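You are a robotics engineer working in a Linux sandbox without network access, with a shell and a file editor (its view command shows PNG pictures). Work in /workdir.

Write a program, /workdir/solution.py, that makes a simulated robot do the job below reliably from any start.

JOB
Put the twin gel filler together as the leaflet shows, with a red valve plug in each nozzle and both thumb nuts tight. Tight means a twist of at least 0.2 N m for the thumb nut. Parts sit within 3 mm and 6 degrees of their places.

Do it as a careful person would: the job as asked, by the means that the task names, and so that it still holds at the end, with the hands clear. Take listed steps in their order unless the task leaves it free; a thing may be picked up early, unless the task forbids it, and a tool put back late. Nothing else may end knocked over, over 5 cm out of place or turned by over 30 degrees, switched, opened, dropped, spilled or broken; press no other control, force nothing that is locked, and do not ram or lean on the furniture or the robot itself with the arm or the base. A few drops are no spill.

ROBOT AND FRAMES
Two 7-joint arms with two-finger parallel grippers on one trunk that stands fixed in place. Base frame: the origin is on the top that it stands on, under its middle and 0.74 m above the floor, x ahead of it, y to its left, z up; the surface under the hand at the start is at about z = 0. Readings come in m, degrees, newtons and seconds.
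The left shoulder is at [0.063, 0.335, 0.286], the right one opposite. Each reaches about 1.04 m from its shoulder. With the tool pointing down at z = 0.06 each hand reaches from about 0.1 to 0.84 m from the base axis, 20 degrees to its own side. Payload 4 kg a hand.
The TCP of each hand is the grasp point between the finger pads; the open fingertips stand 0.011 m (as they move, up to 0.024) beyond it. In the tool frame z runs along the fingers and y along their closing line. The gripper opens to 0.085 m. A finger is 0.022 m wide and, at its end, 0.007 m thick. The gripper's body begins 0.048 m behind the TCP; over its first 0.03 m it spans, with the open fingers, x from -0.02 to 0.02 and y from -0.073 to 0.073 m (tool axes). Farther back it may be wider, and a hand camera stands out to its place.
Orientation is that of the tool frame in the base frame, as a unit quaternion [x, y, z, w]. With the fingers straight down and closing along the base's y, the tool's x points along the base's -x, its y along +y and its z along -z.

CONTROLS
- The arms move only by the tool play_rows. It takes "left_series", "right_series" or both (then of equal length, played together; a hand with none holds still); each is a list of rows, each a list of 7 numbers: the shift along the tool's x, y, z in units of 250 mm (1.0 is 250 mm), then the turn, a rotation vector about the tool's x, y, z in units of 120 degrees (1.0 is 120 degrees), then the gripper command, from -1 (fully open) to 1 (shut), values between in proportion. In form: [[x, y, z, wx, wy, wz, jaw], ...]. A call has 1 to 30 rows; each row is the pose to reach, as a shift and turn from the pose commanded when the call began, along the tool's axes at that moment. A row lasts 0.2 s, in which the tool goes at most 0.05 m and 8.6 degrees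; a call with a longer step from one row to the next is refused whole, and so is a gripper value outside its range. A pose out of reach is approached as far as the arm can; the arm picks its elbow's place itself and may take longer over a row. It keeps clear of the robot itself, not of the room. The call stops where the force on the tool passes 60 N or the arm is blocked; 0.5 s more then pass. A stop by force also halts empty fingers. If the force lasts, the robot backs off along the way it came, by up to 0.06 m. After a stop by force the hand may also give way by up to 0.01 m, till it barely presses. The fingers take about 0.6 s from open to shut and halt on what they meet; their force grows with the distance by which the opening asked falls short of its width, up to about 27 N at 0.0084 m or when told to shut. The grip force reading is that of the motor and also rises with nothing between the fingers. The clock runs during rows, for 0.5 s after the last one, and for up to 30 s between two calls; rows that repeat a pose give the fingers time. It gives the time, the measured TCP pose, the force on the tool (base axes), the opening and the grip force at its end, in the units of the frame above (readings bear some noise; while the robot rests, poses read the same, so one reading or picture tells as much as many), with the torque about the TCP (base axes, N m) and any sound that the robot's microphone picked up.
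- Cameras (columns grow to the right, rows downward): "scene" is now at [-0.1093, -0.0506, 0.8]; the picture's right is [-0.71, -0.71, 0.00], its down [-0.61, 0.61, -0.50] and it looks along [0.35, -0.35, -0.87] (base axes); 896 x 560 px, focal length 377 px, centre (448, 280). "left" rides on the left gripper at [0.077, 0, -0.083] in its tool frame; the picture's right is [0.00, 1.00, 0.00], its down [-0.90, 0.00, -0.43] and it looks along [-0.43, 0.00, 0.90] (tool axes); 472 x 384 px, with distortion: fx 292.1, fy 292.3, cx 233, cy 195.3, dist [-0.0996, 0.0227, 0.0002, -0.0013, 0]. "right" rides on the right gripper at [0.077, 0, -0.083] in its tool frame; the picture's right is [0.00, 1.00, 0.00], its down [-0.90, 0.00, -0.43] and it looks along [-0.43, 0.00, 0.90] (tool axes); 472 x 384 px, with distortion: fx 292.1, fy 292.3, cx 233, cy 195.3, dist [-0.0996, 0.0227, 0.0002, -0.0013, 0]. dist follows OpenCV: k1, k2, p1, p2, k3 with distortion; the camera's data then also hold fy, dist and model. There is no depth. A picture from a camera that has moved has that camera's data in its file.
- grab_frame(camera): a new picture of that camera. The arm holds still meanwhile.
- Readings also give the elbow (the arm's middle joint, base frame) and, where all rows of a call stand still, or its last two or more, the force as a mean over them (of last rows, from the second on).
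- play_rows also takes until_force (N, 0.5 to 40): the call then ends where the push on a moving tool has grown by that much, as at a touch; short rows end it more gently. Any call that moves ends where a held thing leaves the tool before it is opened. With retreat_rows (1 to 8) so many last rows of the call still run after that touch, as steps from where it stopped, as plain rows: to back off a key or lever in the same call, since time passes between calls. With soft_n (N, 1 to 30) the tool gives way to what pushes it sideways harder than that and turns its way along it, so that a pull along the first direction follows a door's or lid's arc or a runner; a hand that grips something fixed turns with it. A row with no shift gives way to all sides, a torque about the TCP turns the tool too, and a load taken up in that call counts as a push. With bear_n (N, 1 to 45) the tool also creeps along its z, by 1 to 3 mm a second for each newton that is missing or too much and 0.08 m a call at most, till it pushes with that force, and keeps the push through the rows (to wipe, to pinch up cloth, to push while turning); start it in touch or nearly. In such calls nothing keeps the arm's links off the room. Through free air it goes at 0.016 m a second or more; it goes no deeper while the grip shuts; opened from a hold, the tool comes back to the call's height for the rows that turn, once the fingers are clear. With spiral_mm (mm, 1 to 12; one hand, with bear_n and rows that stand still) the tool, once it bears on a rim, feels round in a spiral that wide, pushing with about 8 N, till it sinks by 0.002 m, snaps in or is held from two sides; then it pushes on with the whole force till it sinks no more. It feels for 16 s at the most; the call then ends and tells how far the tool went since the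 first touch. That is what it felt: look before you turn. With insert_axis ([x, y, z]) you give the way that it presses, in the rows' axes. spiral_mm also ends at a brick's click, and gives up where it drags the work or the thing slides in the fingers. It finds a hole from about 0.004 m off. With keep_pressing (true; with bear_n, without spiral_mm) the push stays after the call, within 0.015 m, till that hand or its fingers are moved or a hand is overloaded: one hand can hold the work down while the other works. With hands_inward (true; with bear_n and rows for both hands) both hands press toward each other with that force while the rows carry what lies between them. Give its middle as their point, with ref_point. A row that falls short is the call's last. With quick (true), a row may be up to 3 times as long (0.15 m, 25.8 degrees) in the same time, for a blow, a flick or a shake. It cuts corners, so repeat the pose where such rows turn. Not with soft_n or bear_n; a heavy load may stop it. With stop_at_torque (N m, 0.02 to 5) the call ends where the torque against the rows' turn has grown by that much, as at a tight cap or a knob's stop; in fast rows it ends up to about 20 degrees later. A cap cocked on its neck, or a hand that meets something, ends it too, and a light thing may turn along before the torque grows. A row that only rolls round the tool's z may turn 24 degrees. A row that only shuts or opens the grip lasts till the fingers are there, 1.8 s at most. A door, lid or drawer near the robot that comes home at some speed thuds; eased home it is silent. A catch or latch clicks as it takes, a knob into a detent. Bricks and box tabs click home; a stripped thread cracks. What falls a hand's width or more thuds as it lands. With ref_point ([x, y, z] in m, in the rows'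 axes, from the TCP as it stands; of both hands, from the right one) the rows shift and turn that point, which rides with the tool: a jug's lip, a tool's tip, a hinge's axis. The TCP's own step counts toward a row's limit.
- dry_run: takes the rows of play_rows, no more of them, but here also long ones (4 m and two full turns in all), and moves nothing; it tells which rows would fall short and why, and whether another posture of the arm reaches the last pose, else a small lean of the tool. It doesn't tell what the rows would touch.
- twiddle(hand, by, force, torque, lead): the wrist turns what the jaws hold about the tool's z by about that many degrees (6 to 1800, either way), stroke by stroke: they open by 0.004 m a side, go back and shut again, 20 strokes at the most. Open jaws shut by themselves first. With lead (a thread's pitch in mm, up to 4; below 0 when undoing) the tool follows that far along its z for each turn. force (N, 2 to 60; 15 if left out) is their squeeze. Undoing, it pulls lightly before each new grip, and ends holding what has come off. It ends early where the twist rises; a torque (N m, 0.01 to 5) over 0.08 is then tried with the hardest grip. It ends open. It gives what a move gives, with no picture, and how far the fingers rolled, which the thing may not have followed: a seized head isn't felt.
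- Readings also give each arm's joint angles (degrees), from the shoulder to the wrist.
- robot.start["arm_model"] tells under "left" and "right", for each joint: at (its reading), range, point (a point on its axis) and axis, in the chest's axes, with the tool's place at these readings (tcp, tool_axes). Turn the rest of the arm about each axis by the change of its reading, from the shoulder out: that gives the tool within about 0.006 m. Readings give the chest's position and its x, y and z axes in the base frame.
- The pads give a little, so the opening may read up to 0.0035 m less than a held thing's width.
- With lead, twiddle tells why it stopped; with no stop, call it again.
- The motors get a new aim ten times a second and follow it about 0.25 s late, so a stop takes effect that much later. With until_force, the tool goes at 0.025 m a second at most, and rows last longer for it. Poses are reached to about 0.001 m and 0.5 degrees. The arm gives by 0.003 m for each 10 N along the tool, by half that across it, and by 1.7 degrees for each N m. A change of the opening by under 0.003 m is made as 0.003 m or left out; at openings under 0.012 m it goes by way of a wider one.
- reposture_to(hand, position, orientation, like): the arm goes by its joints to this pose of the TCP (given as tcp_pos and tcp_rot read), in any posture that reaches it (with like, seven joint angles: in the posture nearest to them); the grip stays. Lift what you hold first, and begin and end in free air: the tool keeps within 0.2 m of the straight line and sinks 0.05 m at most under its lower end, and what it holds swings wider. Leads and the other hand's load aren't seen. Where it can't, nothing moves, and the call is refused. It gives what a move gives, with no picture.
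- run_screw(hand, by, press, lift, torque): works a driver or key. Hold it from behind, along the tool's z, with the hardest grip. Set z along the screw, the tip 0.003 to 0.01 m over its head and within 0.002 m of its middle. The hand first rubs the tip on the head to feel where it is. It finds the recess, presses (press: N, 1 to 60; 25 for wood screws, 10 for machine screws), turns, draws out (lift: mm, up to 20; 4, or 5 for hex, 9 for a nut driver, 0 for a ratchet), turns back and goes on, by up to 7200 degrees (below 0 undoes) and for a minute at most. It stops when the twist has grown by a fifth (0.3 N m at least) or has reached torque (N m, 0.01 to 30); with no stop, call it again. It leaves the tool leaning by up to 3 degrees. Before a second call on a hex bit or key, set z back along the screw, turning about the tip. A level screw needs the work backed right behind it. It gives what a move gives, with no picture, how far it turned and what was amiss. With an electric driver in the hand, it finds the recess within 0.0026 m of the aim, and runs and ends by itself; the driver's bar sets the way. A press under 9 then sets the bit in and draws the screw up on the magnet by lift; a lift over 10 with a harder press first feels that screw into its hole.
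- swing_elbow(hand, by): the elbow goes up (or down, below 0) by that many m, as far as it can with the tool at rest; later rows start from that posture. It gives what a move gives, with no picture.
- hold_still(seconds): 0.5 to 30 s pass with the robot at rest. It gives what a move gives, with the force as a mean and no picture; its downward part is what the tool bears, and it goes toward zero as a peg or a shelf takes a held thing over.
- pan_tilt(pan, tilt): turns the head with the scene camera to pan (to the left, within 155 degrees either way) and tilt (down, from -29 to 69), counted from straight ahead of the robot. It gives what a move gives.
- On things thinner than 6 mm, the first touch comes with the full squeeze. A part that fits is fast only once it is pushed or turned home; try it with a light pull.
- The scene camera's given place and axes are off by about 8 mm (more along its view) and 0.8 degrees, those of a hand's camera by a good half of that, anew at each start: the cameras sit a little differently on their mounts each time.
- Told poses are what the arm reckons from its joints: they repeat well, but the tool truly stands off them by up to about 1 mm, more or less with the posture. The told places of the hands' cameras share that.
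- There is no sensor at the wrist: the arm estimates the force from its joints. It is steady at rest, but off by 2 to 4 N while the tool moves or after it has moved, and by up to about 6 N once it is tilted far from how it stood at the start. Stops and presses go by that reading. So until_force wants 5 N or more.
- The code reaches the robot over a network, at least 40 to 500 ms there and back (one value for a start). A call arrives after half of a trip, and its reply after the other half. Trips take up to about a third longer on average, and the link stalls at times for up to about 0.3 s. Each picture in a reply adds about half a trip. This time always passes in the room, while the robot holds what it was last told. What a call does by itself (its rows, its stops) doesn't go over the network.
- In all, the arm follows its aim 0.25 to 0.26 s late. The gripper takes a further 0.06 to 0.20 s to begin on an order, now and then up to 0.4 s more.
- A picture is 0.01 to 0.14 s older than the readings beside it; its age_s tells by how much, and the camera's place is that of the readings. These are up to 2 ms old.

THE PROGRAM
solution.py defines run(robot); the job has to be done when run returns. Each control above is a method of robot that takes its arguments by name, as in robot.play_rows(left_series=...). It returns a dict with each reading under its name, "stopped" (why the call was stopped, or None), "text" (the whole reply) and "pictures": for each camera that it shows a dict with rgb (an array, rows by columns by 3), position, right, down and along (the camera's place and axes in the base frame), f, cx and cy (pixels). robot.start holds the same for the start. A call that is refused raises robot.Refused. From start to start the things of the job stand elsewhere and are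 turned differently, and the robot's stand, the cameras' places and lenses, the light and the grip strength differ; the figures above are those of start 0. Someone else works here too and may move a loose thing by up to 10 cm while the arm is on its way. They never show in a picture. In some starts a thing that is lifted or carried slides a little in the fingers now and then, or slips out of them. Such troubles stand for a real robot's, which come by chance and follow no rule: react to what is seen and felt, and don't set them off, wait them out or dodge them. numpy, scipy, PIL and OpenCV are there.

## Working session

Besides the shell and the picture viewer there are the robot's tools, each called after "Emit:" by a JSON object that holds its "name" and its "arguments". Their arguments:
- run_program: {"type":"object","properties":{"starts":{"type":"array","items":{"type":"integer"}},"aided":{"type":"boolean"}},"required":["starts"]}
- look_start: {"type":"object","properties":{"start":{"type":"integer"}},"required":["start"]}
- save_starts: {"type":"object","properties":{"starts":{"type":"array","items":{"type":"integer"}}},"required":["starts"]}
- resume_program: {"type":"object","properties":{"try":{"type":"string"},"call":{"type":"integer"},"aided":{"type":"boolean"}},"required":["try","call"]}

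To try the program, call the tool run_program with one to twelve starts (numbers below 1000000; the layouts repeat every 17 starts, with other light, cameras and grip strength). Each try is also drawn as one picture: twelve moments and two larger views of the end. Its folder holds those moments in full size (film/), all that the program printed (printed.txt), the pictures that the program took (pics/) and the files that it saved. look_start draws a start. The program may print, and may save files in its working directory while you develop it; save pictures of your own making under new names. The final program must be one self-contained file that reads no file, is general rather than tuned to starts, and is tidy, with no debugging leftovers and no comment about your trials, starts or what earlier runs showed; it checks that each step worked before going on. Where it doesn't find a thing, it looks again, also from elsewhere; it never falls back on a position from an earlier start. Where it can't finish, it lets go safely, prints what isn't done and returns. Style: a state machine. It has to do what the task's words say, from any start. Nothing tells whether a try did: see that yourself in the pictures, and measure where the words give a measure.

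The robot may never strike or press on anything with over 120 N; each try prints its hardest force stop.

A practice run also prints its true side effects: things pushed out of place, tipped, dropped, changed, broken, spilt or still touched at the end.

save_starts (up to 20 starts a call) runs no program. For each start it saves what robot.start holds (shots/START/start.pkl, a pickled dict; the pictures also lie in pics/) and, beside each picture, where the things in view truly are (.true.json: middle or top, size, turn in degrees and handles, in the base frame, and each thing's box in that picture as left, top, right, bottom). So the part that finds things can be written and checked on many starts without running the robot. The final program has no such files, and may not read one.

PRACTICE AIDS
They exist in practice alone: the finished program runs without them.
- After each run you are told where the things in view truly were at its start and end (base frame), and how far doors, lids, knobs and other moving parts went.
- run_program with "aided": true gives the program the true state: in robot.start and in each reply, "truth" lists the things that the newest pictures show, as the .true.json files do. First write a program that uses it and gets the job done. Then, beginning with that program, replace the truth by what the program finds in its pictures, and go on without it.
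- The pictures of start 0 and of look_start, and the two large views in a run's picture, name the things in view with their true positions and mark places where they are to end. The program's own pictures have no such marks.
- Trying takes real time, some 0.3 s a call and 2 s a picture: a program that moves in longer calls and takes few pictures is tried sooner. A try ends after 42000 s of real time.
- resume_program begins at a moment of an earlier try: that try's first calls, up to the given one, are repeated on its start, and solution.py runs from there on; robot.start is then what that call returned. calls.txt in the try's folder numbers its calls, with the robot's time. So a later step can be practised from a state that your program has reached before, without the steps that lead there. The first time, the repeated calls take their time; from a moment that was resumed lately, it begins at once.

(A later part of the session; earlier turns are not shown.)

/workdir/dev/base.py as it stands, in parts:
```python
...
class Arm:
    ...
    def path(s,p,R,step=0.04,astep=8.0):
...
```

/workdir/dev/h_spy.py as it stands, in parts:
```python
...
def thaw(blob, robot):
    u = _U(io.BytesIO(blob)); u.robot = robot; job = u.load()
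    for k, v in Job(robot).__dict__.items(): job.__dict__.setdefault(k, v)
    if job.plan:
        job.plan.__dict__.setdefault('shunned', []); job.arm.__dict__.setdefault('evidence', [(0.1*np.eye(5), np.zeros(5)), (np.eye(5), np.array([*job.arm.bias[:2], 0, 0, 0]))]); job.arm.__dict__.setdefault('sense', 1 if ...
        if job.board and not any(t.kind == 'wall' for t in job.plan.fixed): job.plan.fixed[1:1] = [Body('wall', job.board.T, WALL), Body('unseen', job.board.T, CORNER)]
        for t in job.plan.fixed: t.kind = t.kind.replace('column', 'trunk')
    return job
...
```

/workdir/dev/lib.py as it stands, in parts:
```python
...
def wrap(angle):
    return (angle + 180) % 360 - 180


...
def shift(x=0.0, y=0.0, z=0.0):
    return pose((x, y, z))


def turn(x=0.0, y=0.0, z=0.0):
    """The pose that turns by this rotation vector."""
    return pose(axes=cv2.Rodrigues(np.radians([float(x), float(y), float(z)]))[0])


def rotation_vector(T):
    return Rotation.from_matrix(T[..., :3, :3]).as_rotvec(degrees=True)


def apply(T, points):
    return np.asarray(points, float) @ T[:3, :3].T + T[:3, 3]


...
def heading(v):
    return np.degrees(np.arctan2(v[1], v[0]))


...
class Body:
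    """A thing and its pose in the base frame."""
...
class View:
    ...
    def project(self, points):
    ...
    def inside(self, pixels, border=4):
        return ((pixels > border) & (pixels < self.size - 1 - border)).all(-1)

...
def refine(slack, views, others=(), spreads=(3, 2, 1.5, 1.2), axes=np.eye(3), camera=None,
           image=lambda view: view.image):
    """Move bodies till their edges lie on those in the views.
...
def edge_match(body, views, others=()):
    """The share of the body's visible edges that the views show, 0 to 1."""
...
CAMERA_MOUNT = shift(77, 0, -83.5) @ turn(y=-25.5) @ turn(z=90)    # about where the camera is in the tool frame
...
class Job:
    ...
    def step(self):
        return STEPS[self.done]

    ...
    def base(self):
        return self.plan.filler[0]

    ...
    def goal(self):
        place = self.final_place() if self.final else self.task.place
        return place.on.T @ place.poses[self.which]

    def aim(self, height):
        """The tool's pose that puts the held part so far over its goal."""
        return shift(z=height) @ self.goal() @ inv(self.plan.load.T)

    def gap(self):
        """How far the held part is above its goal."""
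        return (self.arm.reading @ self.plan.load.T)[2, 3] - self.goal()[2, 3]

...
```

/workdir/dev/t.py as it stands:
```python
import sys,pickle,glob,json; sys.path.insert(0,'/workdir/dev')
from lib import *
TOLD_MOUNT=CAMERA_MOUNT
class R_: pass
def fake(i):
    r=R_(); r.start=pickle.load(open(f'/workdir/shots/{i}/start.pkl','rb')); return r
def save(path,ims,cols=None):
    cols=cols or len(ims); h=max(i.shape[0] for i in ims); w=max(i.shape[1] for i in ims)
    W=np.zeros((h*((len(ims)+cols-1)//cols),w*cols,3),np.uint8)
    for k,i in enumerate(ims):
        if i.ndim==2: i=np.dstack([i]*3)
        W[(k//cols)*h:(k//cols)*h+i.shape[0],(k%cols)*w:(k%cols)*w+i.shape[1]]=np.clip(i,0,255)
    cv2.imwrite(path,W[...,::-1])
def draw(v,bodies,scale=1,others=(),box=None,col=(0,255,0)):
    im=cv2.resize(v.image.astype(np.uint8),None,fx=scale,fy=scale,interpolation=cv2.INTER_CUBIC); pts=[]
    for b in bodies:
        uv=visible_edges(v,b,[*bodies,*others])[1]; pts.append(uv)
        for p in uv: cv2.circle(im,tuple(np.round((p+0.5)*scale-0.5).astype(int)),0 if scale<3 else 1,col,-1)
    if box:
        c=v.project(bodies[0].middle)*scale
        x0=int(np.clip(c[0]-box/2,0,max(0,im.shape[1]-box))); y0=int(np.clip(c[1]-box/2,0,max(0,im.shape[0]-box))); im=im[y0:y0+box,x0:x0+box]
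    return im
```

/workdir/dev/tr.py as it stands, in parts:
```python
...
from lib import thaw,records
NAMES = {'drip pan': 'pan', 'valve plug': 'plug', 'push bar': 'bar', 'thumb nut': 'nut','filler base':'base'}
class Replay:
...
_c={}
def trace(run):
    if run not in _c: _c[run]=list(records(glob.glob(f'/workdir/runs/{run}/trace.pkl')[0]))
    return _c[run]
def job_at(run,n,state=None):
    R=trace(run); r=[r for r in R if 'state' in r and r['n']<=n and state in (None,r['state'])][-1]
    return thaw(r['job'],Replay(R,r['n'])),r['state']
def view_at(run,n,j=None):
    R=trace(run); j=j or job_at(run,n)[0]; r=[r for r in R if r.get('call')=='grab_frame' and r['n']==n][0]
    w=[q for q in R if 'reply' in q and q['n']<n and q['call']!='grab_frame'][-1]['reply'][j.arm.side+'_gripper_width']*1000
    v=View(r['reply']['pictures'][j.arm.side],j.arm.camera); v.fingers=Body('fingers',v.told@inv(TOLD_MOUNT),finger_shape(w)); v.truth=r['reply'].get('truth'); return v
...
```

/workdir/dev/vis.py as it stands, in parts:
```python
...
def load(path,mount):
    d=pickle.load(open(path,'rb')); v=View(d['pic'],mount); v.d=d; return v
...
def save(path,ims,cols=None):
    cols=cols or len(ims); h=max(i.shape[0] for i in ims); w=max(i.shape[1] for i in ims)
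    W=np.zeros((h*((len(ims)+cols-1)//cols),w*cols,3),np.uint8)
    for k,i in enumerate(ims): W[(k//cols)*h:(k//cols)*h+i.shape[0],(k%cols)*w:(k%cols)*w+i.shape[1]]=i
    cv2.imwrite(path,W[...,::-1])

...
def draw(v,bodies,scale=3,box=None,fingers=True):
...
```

```bash
cd /workdir/dev; cat > r1.py <<'E'
from tr import *
import os
runs=sorted(os.path.basename(os.path.dirname(p)) for p in glob.glob('/workdir/runs/04*/trace.pkl'))
first=True
for run in runs:
    R=trace(run); print(run)
    B0=None
    for r in R:
        if 'state' not in r: 
            if first and r.get('call')=='grab_frame' and r['reply'].get('truth'):
                T=[t for t in r['reply']['truth'] if t['name']=='filler base']
                if T: print(T); first=False
            continue
        j=thaw(r['job'],Replay(R,0))
        if not(j.plan and j.plan.filler) or j.done>=14: continue
        if B0 is None: B0=j.base.T.copy(); print('   survey base',B0[:2,3],'%.2f'%heading(B0[:3,0]))
        if 'plate' in j.step.kind and r['state'] in('carry','line_up','insert','release') or r['state']=='advance' and j.done in(1,3):
            D=inv(B0)@j.base.T; x=''
            if j.plan.load: L=j.task.grasp.T@j.plan.load.T; x=f'load off {L[:3,3]} {np.round(rotation_vector(L),2).tolist()} lean {j.task.grasp.lean}'
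            print('  ',r['n'],j.step.kind,r['state'],D[:2,3],'%.2f'%heading(j.base.T[:3,0]),x)
    del _c[run] if False else None
E
sed -i 's/^    del _c.*$/    import tr; tr._c.clear()/' r1.py; python3 r1.py 2>&1 | grep -v "line_up\|release" | cut -c1-150 | head -150
```

```text
040_start121
[{'name': 'filler base', 'centre': [0.492, 0.498, 0.092], 'size': [0.2, 0.11, 0.168], 'yaw': -135.0, 'tilt': 0, 'foot_top_z': [0.008, 0.176]}]
   survey base [492.7 498. ] -134.99
   81 nozzle plate carry [ 0.2 -0.2] -135.08 load off [-0.1  0.   0.4] [0.3, 0.13, -0.11] lean 0
   86 nozzle plate insert [0.1 0.2] -135.14 load off [-0.1  0.   0.4] [0.3, 0.13, -0.11] lean 0
   93 nozzle plate advance [0.1 0.2] -135.14 
   131 nozzle advance [-0.2 -0.2] -135.07 
   298 clamp plate carry [-0.6 -0.1] -134.90 load off [-0.2  0.1  0.3] [0.0, 0.09, -0.16] lean 0
   303 clamp plate insert [-0.1 -0. ] -134.69 load off [-0.3 -0.  -2.4] [0.16, 0.25, -0.11] lean 0
040_start122
   survey base [ 462.7 -314.1] 135.06
   64 nozzle plate carry [ 0.2 -0.2] 134.78 load off [0.8 0.1 0.7] [0.0, -0.15, 0.1] lean 0
   69 nozzle plate insert [0. 0.] 134.78 load off [0.8 0.1 0.7] [0.0, -0.15, 0.1] lean 0
   76 nozzle plate advance [0. 0.] 134.78 
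   114 nozzle advance [ 0.1 -0.1] 134.85 
   291 clamp plate carry [-0.6  0. ] 135.14 load off [-0.2  0.1  0.1] [0.0, -0.27, 0.01] lean 0
   296 clamp plate insert [-0.7  0.3] 135.05 load off [-0.2  0.1  0.1] [0.0, -0.27, 0.01] lean 0
040_start123
   survey base [ 498.1 -350.1] 135.02
   63 nozzle plate carry [ 0.3 -0.2] 134.94 load off [0.1 0.1 1.1] [-0.0, 0.13, 0.1] lean 0
   68 nozzle plate insert [-0.   0.1] 134.83 load off [0.1 0.1 1.1] [-0.0, 0.13, 0.1] lean 0
   75 nozzle plate advance [-0.   0.1] 134.83 
   113 nozzle advance [0.1 0.1] 134.98 
   280 clamp plate carry [-0.3 -0. ] 135.18 load off [0.2 0.2 0. ] [-0.0, -0.28, -0.24] lean 0
   285 clamp plate insert [0.1 0.3] 135.02 load off [0.2 0.2 0. ] [-0.0, -0.28, -0.24] lean 0
040_start124
   survey base [ 497.8 -350.1] 135.06
   99 nozzle plate carry [ 0. -0.] 134.77 load off [-0.1  0.1  0.5] [0.0, 0.06, -0.07] lean 0
   104 nozzle plate insert [-0.  -0.2] 134.58 load off [-0.1  0.1  0.5] [0.0, 0.06, -0.07] lean 0
   111 nozzle plate advance [-0.  -0.2] 134.58 
   149 nozzle advance [ 0.2 -0.1] 134.73 
   342 clamp plate carry [0.2 0.4] 134.96 load off [ 0.2  0.1 -0.1] [-0.0, 0.21, 0.11] lean 0
   347 clamp plate insert [0.2 0.4] 134.91 load off [ 0.2  0.1 -0.1] [-0.0, 0.21, 0.11] lean 0
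040_start125
   survey base [ 498.3 -351.2] 135.07
   111 nozzle plate carry [ 0.  -0.2] 134.92 load off [0.9 0.1 0.7] [0.11, 0.02, 0.02] lean 0
   128 nozzle plate carry [ 0.  -0.2] 134.92 load off [-0.1  0.1  0.8] [0.0, 0.13, -0.01] lean 0
   133 nozzle plate insert [-0.1 -0.2] 134.83 load off [-0.1  0.1  0.8] [0.0, 0.13, -0.01] lean 0
   140 nozzle plate advance [-0.1 -0.2] 134.83 
   178 nozzle advance [-0.3 -0.1] 135.00 
   343 clamp plate carry [-0.4 -0.2] 134.90 load off [-0.3  0.1  0.1] [-0.0, -0.09, -0.24] lean 0
   360 clamp plate carry [-0.4 -0.2] 134.90 load off [-0.6  0.1  0.1] [0.0, 0.09, -0.11] lean 0
   365 clamp plate insert [-0.4 -0.3] 134.80 load off [-0.6  0.1  0.1] [0.0, 0.09, -0.11] lean 0
040_start126
   survey base [ 497.7 -349.9] 135.02
   72 nozzle plate carry [ 0.  -0.4] 134.84 load off [-0.6  0.2 -1.2] [-0.0, -0.14, -0.03] lean 0
   77 nozzle plate insert [0.3 0.1] 134.74 load off [-0.6  0.2 -1.2] [-0.0, -0.14, -0.03] lean 0
   84 nozzle plate advance [0.3 0.1] 134.74 
   122 nozzle advance [0.2 0.1] 134.91 
   341 clamp plate carry [0.2 0.6] 134.97 load off [-0.6  0.1  0.5] [-0.0, 0.03, 0.06] lean 0
   346 clamp plate insert [0.  0.1] 135.02 load off [-0.6  0.1  0.5] [-0.0, 0.03, 0.06] lean 0
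040_start127
   survey base [ 497.3 -349.4] 135.02
   72 nozzle plate carry [ 0.  -0.4] 135.13 load off [-0.1  0.   0.1] [0.0, -0.04, 0.23] lean 0
   77 nozzle plate insert [-0.  -0.4] 134.88 load off [-0.1  0.   0.1] [0.0, -0.04, 0.23] lean 0
   84 nozzle plate advance [-0.  -0.4] 134.88 
   122 nozzle advance [-0.2 -0.4] 134.93 
   373 clamp plate carry [-0.7 -0.1] 135.05 load off [-0.2  0.1 -0.6] [0.0, 0.13, -0.32] lean 0
   378 clamp plate insert [-0.1 -0. ] 135.18 load off [-0.2  0.1 -0.6] [0.0, 0.13, -0.32] lean 0
040_start128
   survey base [ 498.5 -350.2] 134.89
   63 nozzle plate carry [ 0.3 -0.3] 134.84 load off [1.4 0.2 0.6] [0.0, -0.17, 0.03] lean 0
   68 nozzle plate insert [-0.1  0.2] 134.93 load off [1.4 0.2 0.6] [0.0, -0.17, 0.03] lean 0
   75 nozzle plate advance [-0.1  0.2] 134.93 
   113 nozzle advance [-0.2 -0.6] 134.91 
   315 clamp plate carry [-0.3 -0.3] 134.82 load off [ 0.3  0.2 -0. ] [-0.0, 0.18, 0.08] lean 0
   320 clamp plate insert [0.  0.1] 134.89 load off [ 0.3  0.2 -0. ] [-0.0, 0.18, 0.08] lean 0
040_start129
   survey base [490.5 497.6] -134.95
   71 nozzle plate carry [-0.1 -0. ] -135.11 load off [0.6 0.1 0.2] [-0.0, -0.02, -0.12] lean 0
   76 nozzle plate insert [-0.1 -0.4] -135.27 load off [0.6 0.1 0.2] [-0.0, -0.02, -0.12] lean 0
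   81 nozzle plate carry [-0.1 -0.4] -135.27 load off [0.6 0.1 0.2] [-0.0, -0.02, -0.12] lean 0
   86 nozzle plate insert [ 0.1 -0.5] -135.36 load off [0.6 0.1 0.2] [-0.0, -0.02, -0.12] lean 0
   93 nozzle plate advance [ 0.1 -0.5] -135.36 
   202 nozzle advance [-0.2 -0.3] -135.14 
   389 clamp plate carry [-0.1  0.3] -135.15 load off [-0.2  0.   0.2] [0.0, 0.02, -0.17] lean 0
   394 clamp plate insert [-0.2  0.3] -134.99 load off [-0.2  0.   0.2] [0.0, 0.02, -0.17] lean 0
040_start130
   survey base [ 499.2 -350.6] 135.05
   84 nozzle plate carry [ 0.1 -0. ] 135.00 load off [ 0.1  0.2 -0.7] [0.0, 0.12, -0.18] lean 0
   89 nozzle plate insert [0.2 0.1] 134.71 load off [ 0.1  0.2 -0.7] [0.0, 0.12, -0.18] lean 0
   96 nozzle plate advance [0.2 0.1] 134.71 
   157 nozzle advance [-0.2  0.2] 134.79 
   396 clamp plate carry [0.  0.4] 135.05 load off [ 0.2  0.3 -0.4] [0.0, -0.03, 0.03] lean 0
   401 clamp plate insert [0.4 0.3] 134.83 load off [ 0.2  0.3 -0.4] [0.0, -0.03, 0.03] lean 0
040_start131
   survey base [ 497.6 -350.1] 135.07
   63 nozzle plate carry [-0.5  0.1] 134.76 load off [-0.   0.2  0.5] [0.0, -0.04, 0.06] lean 0
   68 nozzle plate insert [-0.3 -0.3] 134.86 load off [-0.   0.2  0.5] [0.0, -0.04, 0.06] lean 0
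   75 nozzle plate advance [-0.3 -0.3] 134.86 
   113 nozzle advance [-0.2 -0.3] 135.13 
   322 clamp plate carry [-0.3 -0.2] 135.20 load off [-0.5  0.2  0. ] [0.0, 0.13, -0.06] lean 0
   327 clamp plate insert [-0.5 -0.1] 135.08 load off [-0.5  0.2  0. ] [0.0, 0.13, -0.06] lean 0
040_start132
   survey base [ 499. -350.] 135.14
   71 nozzle plate carry [-0.3 -0.2] 134.94 load off [ 0.2 -0.  -0.3] [0.0, -0.33, 0.02] lean 0
   76 nozzle plate insert [-0.2  0.6] 135.13 load off [ 0.2 -0.  -0.3] [0.0, -0.33, 0.02] lean 0
   83 nozzle plate advance [-0.2  0.6] 135.13 
   122 nozzle advance [-0.1 -0.1] 135.23 
   354 clamp plate carry [ 0.2 -0.3] 135.19 load off [-0.9 -0.1 -0.2] [0.0, 0.29, -0.01] lean 0
   359 clamp plate insert [-0.1  0. ] 134.99 load off [-0.9 -0.1 -0.2] [0.0, 0.29, -0.01] lean 0
042_start133
   survey base [ 498.6 -348.4] 135.03
   74 nozzle plate carry [-0.8  0.9] 134.72 load off [ 0.3  0.6 -0.7] [0.0, -0.15, 0.04] lean 0
   79 nozzle plate insert [-0.5 -0.2] 134.30 load off [ 0.3  0.6 -0.7] [0.0, -0.15, 0.04] lean 0
   86 nozzle plate advance [-0.5 -0.2] 134.30 
   124 nozzle advance [-0.8  0.3] 134.91 
   358 clamp plate carry [-0.8 -0.3] 135.22 load off [-0.3  0.4 -0.6] [0.0, 0.19, -0.05] lean 0
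   363 clamp plate insert [-0.7  0.1] 134.93 load off [-0.3  0.4 -0.6] [0.0, 0.19, -0.05] lean 0
042_start144
   survey base [ 498.4 -351.5] 134.90
   88 nozzle plate carry [0.5 0.3] 134.76 load off [-0.3  0.3  0.4] [-0.16, 0.26, -0.24] lean 0
   93 nozzle plate insert [ 0.1 -0.1] 134.45 load off [-0.3  0.3  0.4] [-0.16, 0.26, -0.24] lean 0
   100 nozzle plate advance [ 0.1 -0.1] 134.45 
   138 nozzle advance [ 0.5 -0. ] 134.99 
   386 clamp plate carry [-0.1 -0.4] 134.70 load off [-0.   0.3  1.6] [0.17, 0.28, -0.17] lean 0
   391 clamp plate insert [ 0.1 -0.4] 134.54 load off [-0.   0.3  1.6] [0.17, 0.28, -0.17] lean 0
```

```bash
cd /workdir/dev && cat t.py | head -40; cat > r2.py <<'E'
from tr import *
import os, tr
runs=sorted(os.path.basename(os.path.dirname(p)) for p in glob.glob('/workdir/runs/04*/trace.pkl'))
for run in runs:
    R=trace(run)
    r=[r for r in R if r.get('state')=='choose'][0]; j=thaw(r['job'],Replay(R,0))
    V=[view_at(run,q['n'],j) for q in R if q.get('call')=='grab_frame' and q['n']<=r['n'] and j.arm.side in q['reply']['pictures']]
    corners=apply(j.base.T,[(x,y,12) for x in(-100,100) for y in(-55,55)])
    out=[]
    def fit(vs):
        b=Body('base',j.base.T@shift(1,-1)@turn(z=0.6)); refine({b:(10,10,0,0,0,5)},vs,j.plan.fixed,spreads=(8,6,4,3,2,1.5,1.2)); return round((heading(b.T[:3,0])+45)%90-90*((heading(b.T[:3,0])+45)%90>45),2)
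    good=[v for v in V if v.inside(v.project(corners)).sum()>=3]
    print(run,len(good),'single',[float(fit([v])) for v in good],'triples',[float(fit(c)) for c in itertools.combinations(good,3)][:6])
    tr._c.clear()
E
python3 r2.py
```

```text
import sys,pickle,glob,json; sys.path.insert(0,'/workdir/dev')
from lib import *
TOLD_MOUNT=CAMERA_MOUNT
class R_: pass
def fake(i):
    r=R_(); r.start=pickle.load(open(f'/workdir/shots/{i}/start.pkl','rb')); return r
def save(path,ims,cols=None):
    cols=cols or len(ims); h=max(i.shape[0] for i in ims); w=max(i.shape[1] for i in ims)
    W=np.zeros((h*((len(ims)+cols-1)//cols),w*cols,3),np.uint8)
    for k,i in enumerate(ims):
        if i.ndim==2: i=np.dstack([i]*3)
        W[(k//cols)*h:(k//cols)*h+i.shape[0],(k%cols)*w:(k%cols)*w+i.shape[1]]=np.clip(i,0,255)
    cv2.imwrite(path,W[...,::-1])
def draw(v,bodies,scale=1,others=(),box=None,col=(0,255,0)):
    im=cv2.resize(v.image.astype(np.uint8),None,fx=scale,fy=scale,interpolation=cv2.INTER_CUBIC); pts=[]
    for b in bodies:
        uv=visible_edges(v,b,[*bodies,*others])[1]; pts.append(uv)
        for p in uv: cv2.circle(im,tuple(np.round((p+0.5)*scale-0.5).astype(int)),0 if scale<3 else 1,col,-1)
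    if box:
        c=v.project(bodies[0].middle)*scale
        x0=int(np.clip(c[0]-box/2,0,max(0,im.shape[1]-box))); y0=int(np.clip(c[1]-box/2,0,max(0,im.shape[0]-box))); im=im[y0:y0+box,x0:x0+box]
    return im
040_start121 3 single [0.06, -0.02, 0.12] triples [0.08]
040_start122 3 single [0.06, 0.08, 0.15] triples [0.06]
040_start123 3 single [0.14, 0.05, 0.11] triples [0.03]
040_start124 3 single [0.08, -0.01, 0.1] triples [0.05]
040_start125 3 single [0.1, 0.09, 0.09] triples [0.08]
040_start126 3 single [0.03, 0.06, -0.02] triples [0.05]
040_start127 3 single [0.13, 0.08, 0.11] triples [0.08]
040_start128 3 single [-0.08, -0.08, -0.1] triples [-0.12]
040_start129 3 single [0.1, 0.12, 0.2] triples [0.08]
040_start130 3 single [0.11, 0.08, 0.06] triples [0.08]
040_start131 3 single [0.06, 0.09, -0.02] triples [0.08]
040_start132 3 single [0.17, 0.17, 0.29] triples [0.11]
042_start133 3 single [0.01, 0.17, 0.06] triples [0.13]
042_start144 3 single [-0.02, -0.09, -0.05] triples [-0.05]
```

```bash
cd /workdir/dev && python3 tr.py 040_start129 66 94; python3 tr.py 042_start133 70 87
```

```text
  66 look [-244.4  -11.2   98. ]  plate[-246.6  -10.3   14. ]t0
  67 125.5 play  [-246.6  -11.    48.4] w66.0 F[ 1.6 -1.8 -1. ]  
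  68 126.8 play {'until_force': 9} [-246.8  -10.8   30.5] w66.0 F[ 1.7  0.4 -0.4]  
  69 128.5 play  [-246.8  -10.9   30.6] w50.0 F[ 1.   0.  -0.3]  
  70 look [-245.9  -10.3   29.7]  plate[-245.9   -9.6   14. ]t0
  71 130.0 play  [-244.9  -11.3   68.7] w50.0 F[ 1.3 -2.3 -3.8]  
== 71 carry nozzle plate load off [0.6 0.1 0.2] [-0.  -0.  -0.1]
  72 134.7 play  [ -2.8 -65.3 214.3] w50.0 F[ 0.1 -1.3 -2.3]  
  73 look [ -1.5 -64.9 213.9]  plate[ -2.6 -64.3 198. ]t1
== 73 line_up nozzle plate load off [0.6 0.1 0.2] [-0.  -0.  -0.1]
  74 136.7 play  [ -1.4  -0.4 194.7] w50.0 F[ 1.1 -2.7 -1.7]  
  75 look [ -0.4   0.7 194.4]  plate[ -0.6   0.4 179. ]t0
  76 138.2 play  [ -2.   -1.6 192.1] w50.0 F[ 1.  -2.1 -1.4]  
== 76 insert nozzle plate load off [0.6 0.1 0.2] [-0.  -0.  -0.1]
  77 139.5 play {'until_force': 7} [ -1.9  -0.9 176.3] w50.0 F[ 1.1  1.1 -1.5]  
  78 look [ -0.6  -0.  175.9]  plate[ -1.3  -0.3 160. ]t0
  79 144.3 play {'until_force': 7} [-1.9 -0.9 98.5] w50.0 F[ 2.1  0.3 -1.8] stopped in row 3 (left hand): the force on th 
  80 145.1 play  [-2.3 -0.8 97. ] w50.0 F[ 2.4  0.9 -1.5]  
  81 146.3 play  [ -1.8  -2.  208.2] w50.0 F[ 1.4 -1.7 -1.8]  
== 81 carry nozzle plate load off [0.6 0.1 0.2] [-0.  -0.  -0.1]
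  82 148.1 play  [ -2.4 -65.3 213.8] w50.0 F[ 0.4 -1.6 -1.6]  
  83 look [ -0.7 -64.4 212.4]  plate[ -1.7 -64.6 196. ]t2
== 83 line_up nozzle plate load off [0.6 0.1 0.2] [-0.  -0.  -0.1]
  84 150.3 play  [ -1.7  -0.8 194.7] w50.0 F[ 0.4 -1.2 -1.4]  
  85 look [ -0.5   0.  194.2]  plate[ -1.4  -0.2 178. ]t2
  86 151.7 play  [ -1.6  -0.8 192.5] w50.0 F[ 0.2 -1.1 -1. ]  
== 86 insert nozzle plate load off [0.6 0.1 0.2] [-0.  -0.  -0.1]
  87 153.0 play {'until_force': 7} [ -2.1  -0.8 176.9] w50.0 F[ 1.  -1.7 -2.1]  
  88 look [ -0.7   0.1 176.1]  plate[ -1.4  -0.2 160. ]t2
  89 158.0 play {'until_force': 7} [-1.7 -0.5 92.6] w50.0 F[ 0.7 -2.1 -2.6] stopped in row 3 (left hand): the force on th 
  90 158.8 play  [-2.1 -0.3 92.5] w50.0 F[ 1.  -2.3  0.3]  
== 90 release nozzle plate load off [0.6 0.1 0.2] [-0.  -0.  -0.1]
  91 160.3 play  [-2.2 -0.3 92.5] w58.4 F[ 0.4 -2.2 -0.9]  
  92 161.3 play  [ -0.9  -0.  135.9] w58.4 F[ 1.2 -1.8 -1.3]  
  93 look [  0.3   0.4 134.9]  plate[-1.4 -0.2 76. ]t0
== 93 advance nozzle plate 
  94 162.8 play  [ -1.8  -1.  237.3] w58.4 F[ 1.  -1.5 -1.1]  
== 94 choose nozzle 
== 94 pick nozzle lean 0 at [341.  190.9  28.2] tilt 0 final True
  70 152.1 play  [-246.1  -11.2   48.6] w65.9 F[ 0.6 -0.4  0.2]  
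  71 153.6 play {'until_force': 9} [-246.1  -11.2   30.6] w65.9 F[-0.1 -0.8 -1. ]  
  72 155.4 play  [-246.3  -11.5   31.4] w50.0 F[ 0.4 -1.3  0.9]  
  73 look [-245.2  -11.7   31.2]  plate[-245.2  -11.1   14. ]t0
  74 157.5 play  [-245.4  -10.3   69.3] w50.0 F[ 0.2 -0.8 -4.7]  
== 74 carry nozzle plate load off [ 0.3  0.6 -0.7] [ 0.  -0.1  0. ]
  75 161.2 play  [ -1.9 -65.4 215.5] w50.0 F[-0.4 -1.  -2.4]  
  76 look [ -0.8 -65.6 215.9]  plate[ -1.7 -65.1 198. ]t0
== 76 line_up nozzle plate load off [ 0.3  0.6 -0.7] [ 0.  -0.1  0. ]
  77 163.8 play  [ -1.6  -0.1 196.1] w50.0 F[ 0.3 -0.1 -1.7]  
  78 look [ -0.5  -0.6 196. ]  plate[ -0.8  -0.4 179. ]t0
  79 165.8 play  [ -0.7   0.  192.7] w50.0 F[ 0.4  0.1 -3. ]  
== 79 insert nozzle plate load off [ 0.3  0.6 -0.7] [ 0.  -0.1  0. ]
  80 167.2 play {'until_force': 7} [ -1.3   0.2 177.5] w50.0 F[-0.3  2.1 -1.7]  
  81 look [ -0.3  -0.1 177.5]  plate[ -0.1   0.3 160. ]t1
  82 172.9 play {'until_force': 7} [-1.1  0.  93.2] w50.0 F[0.5 1.2 0.2] stopped in row 3 (right hand): the force on t 
  83 173.8 play  [-1.2  0.1 93. ] w50.0 F[-0.6  2.5  2.8]  
== 83 release nozzle plate load off [ 0.3  0.6 -0.7] [ 0.  -0.1  0. ]
  84 175.4 play  [-0.9  0.1 93.2] w58.4 F[ 0.3 -0.4 -1.2]  
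  85 176.5 play  [ -0.7  -0.4 136.2] w58.4 F[ 0.8  0.1 -1. ]  
  86 look [  0.3  -0.6 136.3]  plate[-0.1  0.3 76. ]t0
== 86 advance nozzle plate 
  87 178.3 play  [  0.1  -0.  237.6] w58.4 F[-0.3 -1.1 -0.9]  
== 87 choose nozzle 
== 87 pick nozzle lean 0 at [334.3  26.8  20.3] tilt 0 final True
```

```bash
cd /workdir/dev && cat > r3.py <<'E'
from tr import *
import os, tr
np.set_printoptions(precision=2,suppress=True,linewidth=220)
runs=sorted(os.path.basename(os.path.dirname(p)) for p in glob.glob('/workdir/runs/04*/trace.pkl'))
ims=[]
for run in runs:
    R=trace(run)
    r=[r for r in R if r.get('state')=='choose'][0]; B0=thaw(r['job'],Replay(R,0)).base.T
    for r in R:
        if r.get('state')=='insert':
            j=thaw(r['job'],Replay(R,0))
            if 'plate' not in j.step.kind or not j.final: continue
            C={q['n']:q for q in R if 'call' in q}
            if C[r['n']+2]['call']!='grab_frame': print(run,'no look'); continue
            v0,v1=view_at(run,r['n']-1,j),view_at(run,r['n']+2,j)
            out=[]
            for v in (v0,v1):
                T=v.told@inv(CAMERA_MOUNT); out.append(wrap(2*(heading(T[:3,0])-heading(j.aim(0)[:3,0])))/2)
            s=j.arm.side
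            F=[np.array(C[r['n']+k]['reply'][s+'_contact_force'])@j.arm.T[:3,:3] for k in (0,1,3)]; M=[C[r['n']+k]['reply'][s+'_torque'][2] for k in (0,1,3)]
            print(run[-3:],j.step.kind[:5],'aim-survey %.2f'%(wrap(2*(heading(j.aim(0)[:3,0])-heading(B0[:3,0])))/2),'told-aim',np.array(out),'dF',F[1]-F[0],F[2]-F[0],'Mz',M)
            if j.step.kind[0]=='n':
                for v in (v0,v1): ims.append(cv2.resize(v.image[20:100,195:275],None,fx=2,fy=2,interpolation=cv2.INTER_CUBIC))
    tr._c.clear()
save('s1.png',ims,10)
E
python3 r3.py
```

```text
121 nozzl aim-survey -0.04 told-aim [-0.24 -0.26] dF [ 0.07 -1.06 -0.09] [-0.79 -0.8  -3.69] Mz [-0.17, 0.13, 0.06]
121 clamp aim-survey 0.41 told-aim [-0.17 -0.14] dF [ 0.28 -0.28 -0.1 ] [ 0.15 -1.13  0.1 ] Mz [0.01, 0.05, 0.0]
122 nozzl aim-survey -0.38 told-aim [-0.26 -0.21] dF [ 0.28 -0.14 -1.  ] [-0.28  0.   -2.2 ] Mz [0.14, 0.12, 0.31]
122 clamp aim-survey -0.02 told-aim [0.02 0.02] dF [ 1.   -0.85 -1.6 ] [ 0.5   0.07 -2.  ] Mz [0.11, 0.12, 0.08]
123 nozzl aim-survey -0.29 told-aim [ 0.18 -0.3 ] dF [ 1.28  1.69 -1.  ] [-0.64  0.92 -2.5 ] Mz [-0.06, 0.0, -0.04]
123 clamp aim-survey 0.24 told-aim [ 0.09 -0.3 ] dF [ 1.5  -0.35 -2.89] [ 2.34  0.65 -1.59] Mz [0.09, 0.1, 0.12]
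124 nozzl aim-survey -0.41 told-aim [0.04 0.02] dF [ 0.93  1.62 -0.5 ] [ 1.65  3.74 -1.  ] Mz [-0.04, -0.02, -0.1]
124 clamp aim-survey -0.26 told-aim [-0.04 -0.04] dF [-0.29 -1.27 -2.  ] [-1.64 -0.91 -2.89] Mz [0.0, -0.07, -0.07]
125 nozzl aim-survey -0.22 told-aim [-0.06 -0.06] dF [ 0.99 -0.14 -1.2 ] [ 1.41  0.84 -2.9 ] Mz [-0.13, 0.01, -0.08]
125 clamp aim-survey -0.16 told-aim [-0.16 -0.14] dF [-1.49 -0.35  0.2 ] [-1.27  0.57  0.  ] Mz [-0.19, -0.09, -0.03]
126 nozzl aim-survey -0.24 told-aim [ 0.26 -0.22] dF [0.28 0.71 1.4 ] [-0.99  0.99 -0.3 ] Mz [0.01, -0.08, 0.14]
126 clamp aim-survey -0.06 told-aim [-0.11 -0.15] dF [-0.28 -1.27  0.  ] [-0.78 -1.77  0.  ] Mz [-0.17, 0.04, 0.01]
127 nozzl aim-survey -0.37 told-aim [ 0.35 -0.14] dF [-0.14 -0.42  0.7 ] [-0.28 -0.42 -1.  ] Mz [-0.14, -0.07, 0.02]
127 clamp aim-survey 0.48 told-aim [0.05 0.05] dF [-0.42 -0.29  0.  ] [ 0.14  0.14 -0.2 ] Mz [-0.15, -0.04, -0.19]
128 nozzl aim-survey 0.01 told-aim [-0.09 -0.07] dF [ 1.14  1.41 -2.6 ] [ 1.92 -0.22 -2.19] Mz [-0.02, 0.08, 0.02]
128 clamp aim-survey -0.08 told-aim [0.09 0.09] dF [ 0.99  1.84 -0.8 ] [0.43 2.4  0.1 ] Mz [-0.09, -0.06, 0.07]
129 nozzl aim-survey -0.21 told-aim [0.17 0.03] dF [-0.13  3.25  0.1 ] [-1.13  2.41  0.4 ] Mz [0.02, 0.26, 0.2]
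129 nozzl aim-survey -0.30 told-aim [0.04 0.05] dF [-0.78 -0.63  1.1 ] [-0.5  -1.06  1.6 ] Mz [0.07, 0.08, -0.02]
129 clamp aim-survey 0.13 told-aim [0.16 0.18] dF [0.56 0.43 0.1 ] [ 1.7  -0.28 -0.5 ] Mz [0.11, 0.05, 0.01]
130 nozzl aim-survey -0.16 told-aim [ 0.17 -0.12] dF [-0.5  -0.78  0.2 ] [2.48 0.49 0.59] Mz [0.02, 0.19, -0.12]
130 clamp aim-survey -0.26 told-aim [0.11 0.12] dF [-1.41  1.14 -0.6 ] [ 0.35 -0.64 -0.7 ] Mz [-0.2, 0.03, 0.18]
131 nozzl aim-survey -0.26 told-aim [0.05 0.05] dF [-1.91 -0.63 -1.  ] [-0.63  1.63 -0.8 ] Mz [0.04, 0.14, 0.29]
131 clamp aim-survey 0.07 told-aim [-0.01  0.  ] dF [-0.64 -0.21 -0.7 ] [ 0.07 -1.2  -0.8 ] Mz [-0.08, 0.01, 0.07]
132 nozzl aim-survey -0.03 told-aim [0.07 0.05] dF [ 0.14  1.13 -0.9 ] [-0.07 -0.21 -0.3 ] Mz [0.1, 0.28, 0.18]
132 clamp aim-survey -0.14 told-aim [-0.3  -0.02] dF [-1.48 -1.2   0.61] [-0.14  0.28  0.5 ] Mz [0.04, 0.1, 0.08]
133 nozzl aim-survey -0.76 told-aim [-0.33  0.45] dF [ 0.67  2.04 -1.3 ] [-0.12  1.13 -3.2 ] Mz [-0.01, 0.21, 0.25]
133 clamp aim-survey -0.05 told-aim [0.04 0.  ] dF [ 1.13 -0.14 -0.1 ] [ 0.49 -0.64 -0.6 ] Mz [-0.03, 0.05, 0.06]
144 nozzl aim-survey -0.20 told-aim [-0.17  0.08] dF [-1.48  1.21 -0.09] [-0.79 -0.49 -1.5 ] Mz [-0.12, 0.16, 0.11]
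144 clamp aim-survey -0.20 told-aim [-0.27  0.26] dF [ 0.49 -0.08 -1.6 ] [-0.57  0.42 -0.9 ] Mz [-0.02, -0.08, -0.19]
```

View /workdir/dev/s1.png

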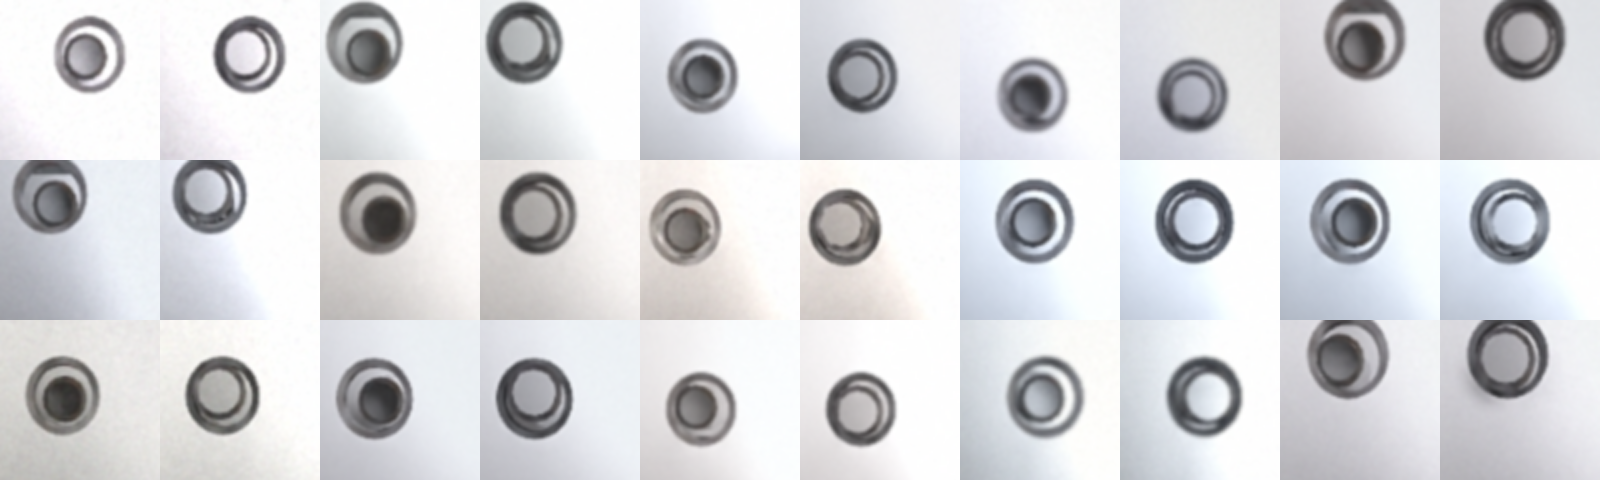

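```bash
cd /workdir/dev && cat > r4.py <<'E'
from tr import *
import os, tr
np.set_printoptions(precision=1,suppress=True,linewidth=220)
runs=sorted(os.path.basename(os.path.dirname(p)) for p in glob.glob('/workdir/runs/04*/trace.pkl'))
def pan(q): 
    T=[t for t in q['reply'].get('truth') or [] if t['name']=='drip pan']; return T[0] if T else None
for run in runs:
    R=trace(run); C={q['n']:q for q in R if 'call' in q}; S=[r for r in R if 'state' in r]
    for k,r in enumerate(S):
        if r['state']=='insert':
            j=thaw(r['job'],Replay(R,0))
            if j.done: break
            if not j.final: continue
            L=j.task.grasp.T@j.plan.load.T; side=np.sign(j.task.grasp.T[1,3]); G=j.goal()
            t=pan(C[r['n']-1]); nxt=[s['state'] for s in S[k+1:k+4]]
            jn=thaw(S[k+1]['job'],Replay(R,0)); x=''
            v=view_at(run,r['n']-1,j); tool=v.told@inv(CAMERA_MOUNT)
            b=Body('pan',tool@j.plan.load.T); 
            best=None
            for a in (-6,-3,0,3,6):
                P=tool@shift(z=20); c=Body('pan',P@turn(x=a)@inv(P)@b.T); refine({c:(1.5,0.7,1,4,3,0.7)},[v],axes=tool[:3,:3]); m=edge_match(c,[v])
                if best is None or m>best[0]: best=(m,c)
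            D=inv(b.T)@best[1].T
            if nxt[0]=='release':
                t2=pan(C[S[k+1]['n']+3]); x=f"gap {jn.gap():.1f} after: {apply(inv(G),1000*np.array(t2['centre']))*(1,side,1)} t{t2['tilt']}" if t2 else ''
            print(run[-3:],r['n'],'lean',j.task.grasp.lean,'z%.0f'%j.task.grasp.T[2,3],'load',L[:3,3]*(1,side,1),rotation_vector(L)*(side,1,1),'true tilt',t and t['tilt'],'fit %.2f>%.2f'%(edge_match(b,[v]),best[0]),D[:3,3]*(1,side,1),rotation_vector(D)*(side,1,1),x,nxt[0][:3],nxt[2][:6])
    tr._c.clear()
E
python3 r4.py
```

```text
121 45 lean 0 z35 load [0.4 0.4 0.2] [-0.   0.2  0.2] true tilt 1 fit 0.71>0.86 [-0.3  0.2  0.9] [ 0.7  0.1 -0.1]  car insert
121 53 lean 0 z35 load [0.4 0.4 0.2] [-0.   0.2  0.2] true tilt 0 fit 0.52>0.88 [-0.2 -0.4  0.4] [-1.4  0.3  0. ] gap 0.6 after: [0.4 0.3 8. ] t0 rel advanc
122 36 lean 0 z35 load [-0.7  0.2 -0.4] [ 0.  -0.2 -0.3] true tilt 4 fit 0.42>0.83 [-1.1  0.4  1.8] [ 0.   1.9 -0.2] gap 1.7 after: [-1.1 -0.6  8. ] t0 rel advanc
123 35 lean 0 z35 load [ 0.3  0.  -0.1] [-0.  -0.1  0.1] true tilt 1 fit 0.82>0.88 [0.1 0.3 0.7] [-0.3 -0.5 -0.2] gap 0.2 after: [-0.2  1.2  8. ] t0 rel advanc
124 60 lean 0 z35 load [-0.4 -0.3  0.2] [0.  0.2 0.2] true tilt 0 fit 0.71>0.84 [-0.1  0.1 -0. ] [-1.8  0.3  0. ]  car insert
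124 68 lean 0 z35 load [-0.4 -0.3  0.2] [0.  0.2 0.2] true tilt 0 fit 0.71>0.87 [-0.   0.4  0.5] [-1.  -0.2 -0.1] gap -0.6 after: [-0.1  0.2  8. ] t0 rel advanc
125 39 lean 0 z35 load [-1.1 -0.4  0.5] [0.  0.2 0.2] true tilt 0 fit 0.61>0.83 [0.  0.5 0.9] [-1.  -0.1 -0.1] gap 1.9 after: [-2.   1.9 11. ] t2 rel search
125 72 lean 0 z35 load [ 0.  -0.1  0. ] [0.  0.8 0.6] true tilt 3 fit 0.77>0.87 [0.6 0.2 0.6] [-1.1 -1.6 -0.6]  car insert
125 80 lean 0 z35 load [ 0.  -0.1  0. ] [0.  0.8 0.6] true tilt 4 fit 0.43>0.88 [ 0.6 -0.3  0.9] [-2.8 -1.6 -0.6] gap 1.3 after: [-0.4  1.9  8. ] t0 rel advanc
126 44 lean 0 z35 load [-1.1 -0.2  0.6] [0.  0.6 0.2] true tilt 1 fit 0.70>0.90 [-0.1  0.2  0. ] [-0.4 -0.3  0. ] gap 1.5 after: [-1.7  1.1  8. ] t0 rel advanc
127 44 lean 0 z35 load [-0.2  0.4  0.6] [0.  0.5 0.2] true tilt 1 fit 0.72>0.83 [-0.1  0.2  0.7] [ 0.4 -0.7 -0.3] gap 0.0 after: [-1.6  0.4  8. ] t0 rel advanc
128 35 lean 0 z35 load [ 0.1 -0.3 -0.4] [-0.  -0.1  0.2] true tilt 0 fit 0.70>0.89 [-0.5  0.2  0.2] [-0.9  0.2  0.1] gap 0.3 after: [0.2 0.9 8. ] t0 rel advanc
129 44 lean 0 z35 load [-0.4  0.   0.9] [0.  0.7 0.3] true tilt 1 fit 0.72>0.85 [-0.5  0.4  0.8] [ 0.7 -0.5 -0.1] gap -3.0 after: [-2.  -0.1  8. ] t0 rel advanc
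130 56 lean 0 z35 load [ 0.4 -0.5 -0.4] [-0.  -0.2 -0. ] true tilt 0 fit 0.57>0.76 [-0.   0.3  0.1] [-2.2  0.2 -0.1] gap -0.1 after: [1.1 0.5 8. ] t0 rel advanc
131 35 lean 0 z35 load [-0.2  0.1 -0.2] [0.  0.2 0.2] true tilt 1 fit 0.81>0.86 [-0.1  0.1 -0. ] [-0.2 -0.2 -0.2] gap 0.1 after: [-0.4  1.1  8. ] t0 rel advanc
132 43 lean 0 z35 load [ 0.2 -0.2  0.3] [-0.  -0.   0.3] true tilt 0 fit 0.57>0.87 [-0.4  0.5  0.7] [-0.7 -0.5 -0.1] gap -0.0 after: [1.  0.6 8. ] t0 rel advanc
133 46 lean 0 z35 load [-1.  -0.6 -0.1] [0.  0.4 0.3] true tilt 0 fit 0.69>0.88 [0.  0.1 0.1] [-2.  -0.  -0.1] gap -0.3 after: [-0.6  0.   8. ] t0 rel advanc
144 60 lean 0 z35 load [0.1 0.1 0.1] [0.  0.5 0.1] true tilt 1 fit 0.83>0.86 [-0.2  0.   0.1] [ 0.1 -0.2 -0.1] gap 0.7 after: [0.2 1.8 8. ] t0 rel advanc
```

```bash
cd /workdir/dev && python3 tr.py 040_start121 38 62 | cut -c1-130; python3 tr.py 040_start124 56 76| cut -c1-130;  python3 tr.py 040_start125 35 46| cut -c1-130; cat > r5.py <<'E'
from tr import *
ims=[]
for run,n in (('040_start121',44),('040_start124',59),('040_start125',38),('040_start122',35)):
    j,_=job_at(run,n+1); v=view_at(run,n,j); b=Body('pan',v.told@inv(CAMERA_MOUNT)@j.plan.load.T)
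    ims.append(draw(v,[j.base,b],2)[:600,60:860])
save('s1.png',ims,2)
E
python3 r5.py
```

```text
  38 93.8 play  [-123.4  106.7   36.5] w2.9 F[-0.9 -1.2  0.8]  
  39 look [-123.7  107.7   35.9] ip pan[-116.8  129.6    6. ]t8
  40 95.3 play  [-123.   106.7   77.5] w2.9 F[-1.   0.6  0.3]  
== 40 carry pan load off [ 0.4 -0.4  0.2] [0.  0.2 0.2]
  41 99.1 play  [ -0.6 -28.5  77. ] w2.9 F[ 0.4 -0.1  1.7]  
  42 look [ -0.6 -27.4  76.3] ip pan[ 0.5 -0.5 49. ]t1
== 42 line_up pan load off [ 0.4 -0.4  0.2] [0.  0.2 0.2]
  43 100.4 play  [ -0.4 -28.3  59.7] w2.9 F[-1.7 -0.9  0.4]  
  44 look [ -0.7 -27.   59.1] ip pan[ 0.9 -1.2 32. ]t1
  45 101.8 play  [ -0.3 -29.1  55.3] w2.9 F[ 0.4 -1.   0.1]  
== 45 insert pan load off [ 0.4 -0.4  0.2] [0.  0.2 0.2]
  46 103.0 play {'until_force': 7} [  0.6 -29.   51.4] w2.9 F[-1.1  0.1  0.2] stopped in row 1 (left hand): the force on th 
  47 103.8 play  [ -0.2 -28.5  49.4] w2.9 F[-1.1 -0.4  0.9]  
  48 104.5 play  [  0.4 -28.7  73.3] w2.9 F[-0.1  0.8 -0.7]  
== 48 carry pan load off [ 0.4 -0.4  0.2] [0.  0.2 0.2]
  49 105.3 play  [ -0.5 -28.7  77.1] w2.9 F[-0.3 -0.1 -0.9]  
  50 look [ -1.2 -27.3  76.7] ip pan[-0.2 -1.2 50. ]t0
== 50 line_up pan load off [ 0.4 -0.4  0.2] [0.  0.2 0.2]
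  51 106.7 play  [ -0.1 -28.6  58.7] w2.9 F[-1.3 -0.2 -0.2]  
  52 look [ -0.2 -27.7  58. ] ip pan[ 1.3 -1.2 32. ]t0
  53 108.1 play  [  0.1 -28.3  56.4] w2.9 F[-0.8 -0.8  0.1]  
== 53 insert pan load off [ 0.4 -0.4  0.2] [0.  0.2 0.2]
  54 109.5 play {'until_force': 7} [ -0.4 -27.8  46.9] w2.9 F[ 0.4 -1.6  0.6] stopped in row 1 (left hand): the force on th 
  55 110.3 play  [ -0.7 -27.9  46.9] w2.9 F[ 1.  -1.7  6. ]  
== 55 release pan load off [ 0.4 -0.4  0.2] [0.  0.2 0.2]
  56 111.7 play  [ -0.8 -27.8  46.8] w14.1 F[-0.4 -0.9  0.7]  
  57 112.6 play  [ -0.3 -28.4  90.4] w14.1 F[ 0.6 -0.1 -0.6]  
  58 look [ -0.9 -27.2  89.9] ip pan[ 0.4 -0.3 20. ]t0
== 58 try_floor pan 
  59 113.7 play  [ -0.4 -28.4  89. ] w0.0 F[-0.8  0.4 -0.4]  
  60 115.0 play  [-30.6  -8.1  56.8] w0.0 F[-0.4 -0.1  1.5]  
  61 115.8 play  [-30.1  -8.   48.3] w0.0 F[-0.8 -0.7  1.4]  
  62 117.2 play {'until_force': 7} [-30.3  -9.2  39.8] w0.0 F[-0.5 -0.2  2. ] stopped in row 1 (left hand): the force on th 
  56 134.8 play  [ -0.9 -29.4  76.8] w2.8 F[-0.9 -1.7  0.3]  
  57 look [ -0.3 -28.6  77.2] ip pan[-0.8 -2.3 51. ]t0
== 57 line_up pan load off [-0.4  0.3  0.2] [-0.   0.2  0.2]
  58 136.6 play  [ -1.4 -28.4  59.3] w2.8 F[ 1.1 -0.8  0.7]  
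  59 look [ -0.2 -27.4  59.7] ip pan[-0.9 -0.9 33. ]t0
  60 138.4 play  [ -0.3 -29.2  56.3] w2.8 F[ 1.3 -0.6  0.3]  
== 60 insert pan load off [-0.4  0.3  0.2] [-0.   0.2  0.2]
  61 139.9 play {'until_force': 7} [ -0.1 -29.3  51.3] w2.8 F[ 1.  -0.4  0.4] stopped in row 1 (right hand): the force on t 
  62 140.8 play  [ -0.4 -29.5  51.3] w2.8 F[1.8 0.  3.8]  
  63 141.8 play  [ -0.  -29.1  70.2] w2.8 F[-0.3 -2.1 -2. ]  
== 63 carry pan load off [-0.4  0.3  0.2] [-0.   0.2  0.2]
  64 142.7 play  [ -0.4 -28.6  77.3] w2.8 F[-0.8 -2.1 -0.4]  
  65 look [  0.1 -27.9  77.2] ip pan[-0.1 -1.8 51. ]t0
== 65 line_up pan load off [-0.4  0.3  0.2] [-0.   0.2  0.2]
  66 144.6 play  [ -1.1 -28.7  60.2] w2.8 F[-2.5 -1.6  0.1]  
  67 look [ -0.3 -28.   59.9] ip pan[-0.1 -1.6 33. ]t0
  68 146.3 play  [  0.8 -29.2  56.8] w2.8 F[-2.3 -1.8  0.8]  
== 68 insert pan load off [-0.4  0.3  0.2] [-0.   0.2  0.2]
  69 147.8 play {'until_force': 7} [ -0.1 -29.1  51.3] w2.8 F[-1.9 -3.   1.5] stopped in row 1 (right hand): the force on t 
  70 148.7 play  [ -0.1 -29.2  51.3] w2.8 F[-3.1 -3.5  3.5]  
  71 152.4 play {'bear_n': 9, 'spiral_mm': 4} [  0.8 -26.9  46. ] w2.8 F[-1.5 -3.5  0.7] stopped in row 10 (right hand): it sank a
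  72 153.6 play {'until_force': 7} [  0.5 -26.9  46. ] w2.8 F[-1.8 -3.3  1.1] stopped in row 1 (right hand): the force on t 
  73 154.6 play  [  0.  -27.2  46. ] w2.8 F[-1.3 -2.5  4.9]  
== 73 release pan load off [-0.4  0.3  0.2] [-0.   0.2  0.2]
  74 156.6 play  [  0.  -27.2  46. ] w14.0 F[-2.3 -3.6  0.7]  
  75 157.8 play  [  1.  -26.5  90. ] w14.0 F[-0.6 -1.   1.1]  
  76 look [  1.5 -25.8  89.6] ip pan[-0.1 -0.2 20. ]t0
== 76 try_floor pan 
  35 97.1 play  [  0.9 -28.3  77. ] w2.9 F[ 1.3 -0.8 -0.2]  
  36 look [  0.4 -27.7  76.9] ip pan[-2.5 -1.4 51. ]t0
== 36 line_up pan load off [-1.1  0.4  0.5] [-0.   0.2  0.2]
  37 98.6 play  [  2.  -29.1  59.3] w2.9 F[ 1.3  0.1 -1.1]  
  38 look [  1.5 -28.4  59.1] ip pan[-0.5 -1.8 33. ]t0
  39 100.1 play  [  1.4 -29.9  55.7] w2.9 F[ 0.6  0.3 -0.3]  
== 39 insert pan load off [-1.1  0.4  0.5] [-0.   0.2  0.2]
  40 101.5 play {'until_force': 7} [  0.8 -29.7  48.1] w2.9 F[ 0.9  0.4 -0.1] stopped in row 1 (right hand): the force on t 
  41 102.3 play  [  0.8 -30.   48. ] w3.3 F[2.1 1.1 3.8]  
== 41 release pan load off [-1.1  0.4  0.5] [-0.   0.2  0.2]
  42 103.8 play  [  0.7 -29.9  48.1] w14.1 F[ 0.6  0.6 -0.7]  
  43 104.8 play  [  1.  -29.2  90.7] w14.1 F[ 0.2 -0.5 -0.5]  
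  44 look [  0.6 -27.8  90.5] ip pan[-2.  -1.9 23. ]t2
== 44 try_floor pan 
  45 106.0 play  [  0.8 -29.2  91. ] w0.0 F[ 0.3 -0.4 -0.7]  
  46 107.4 play  [-29.4 -10.4  58.3] w0.0 F[ 2.6 -0.9  0.2]  
```

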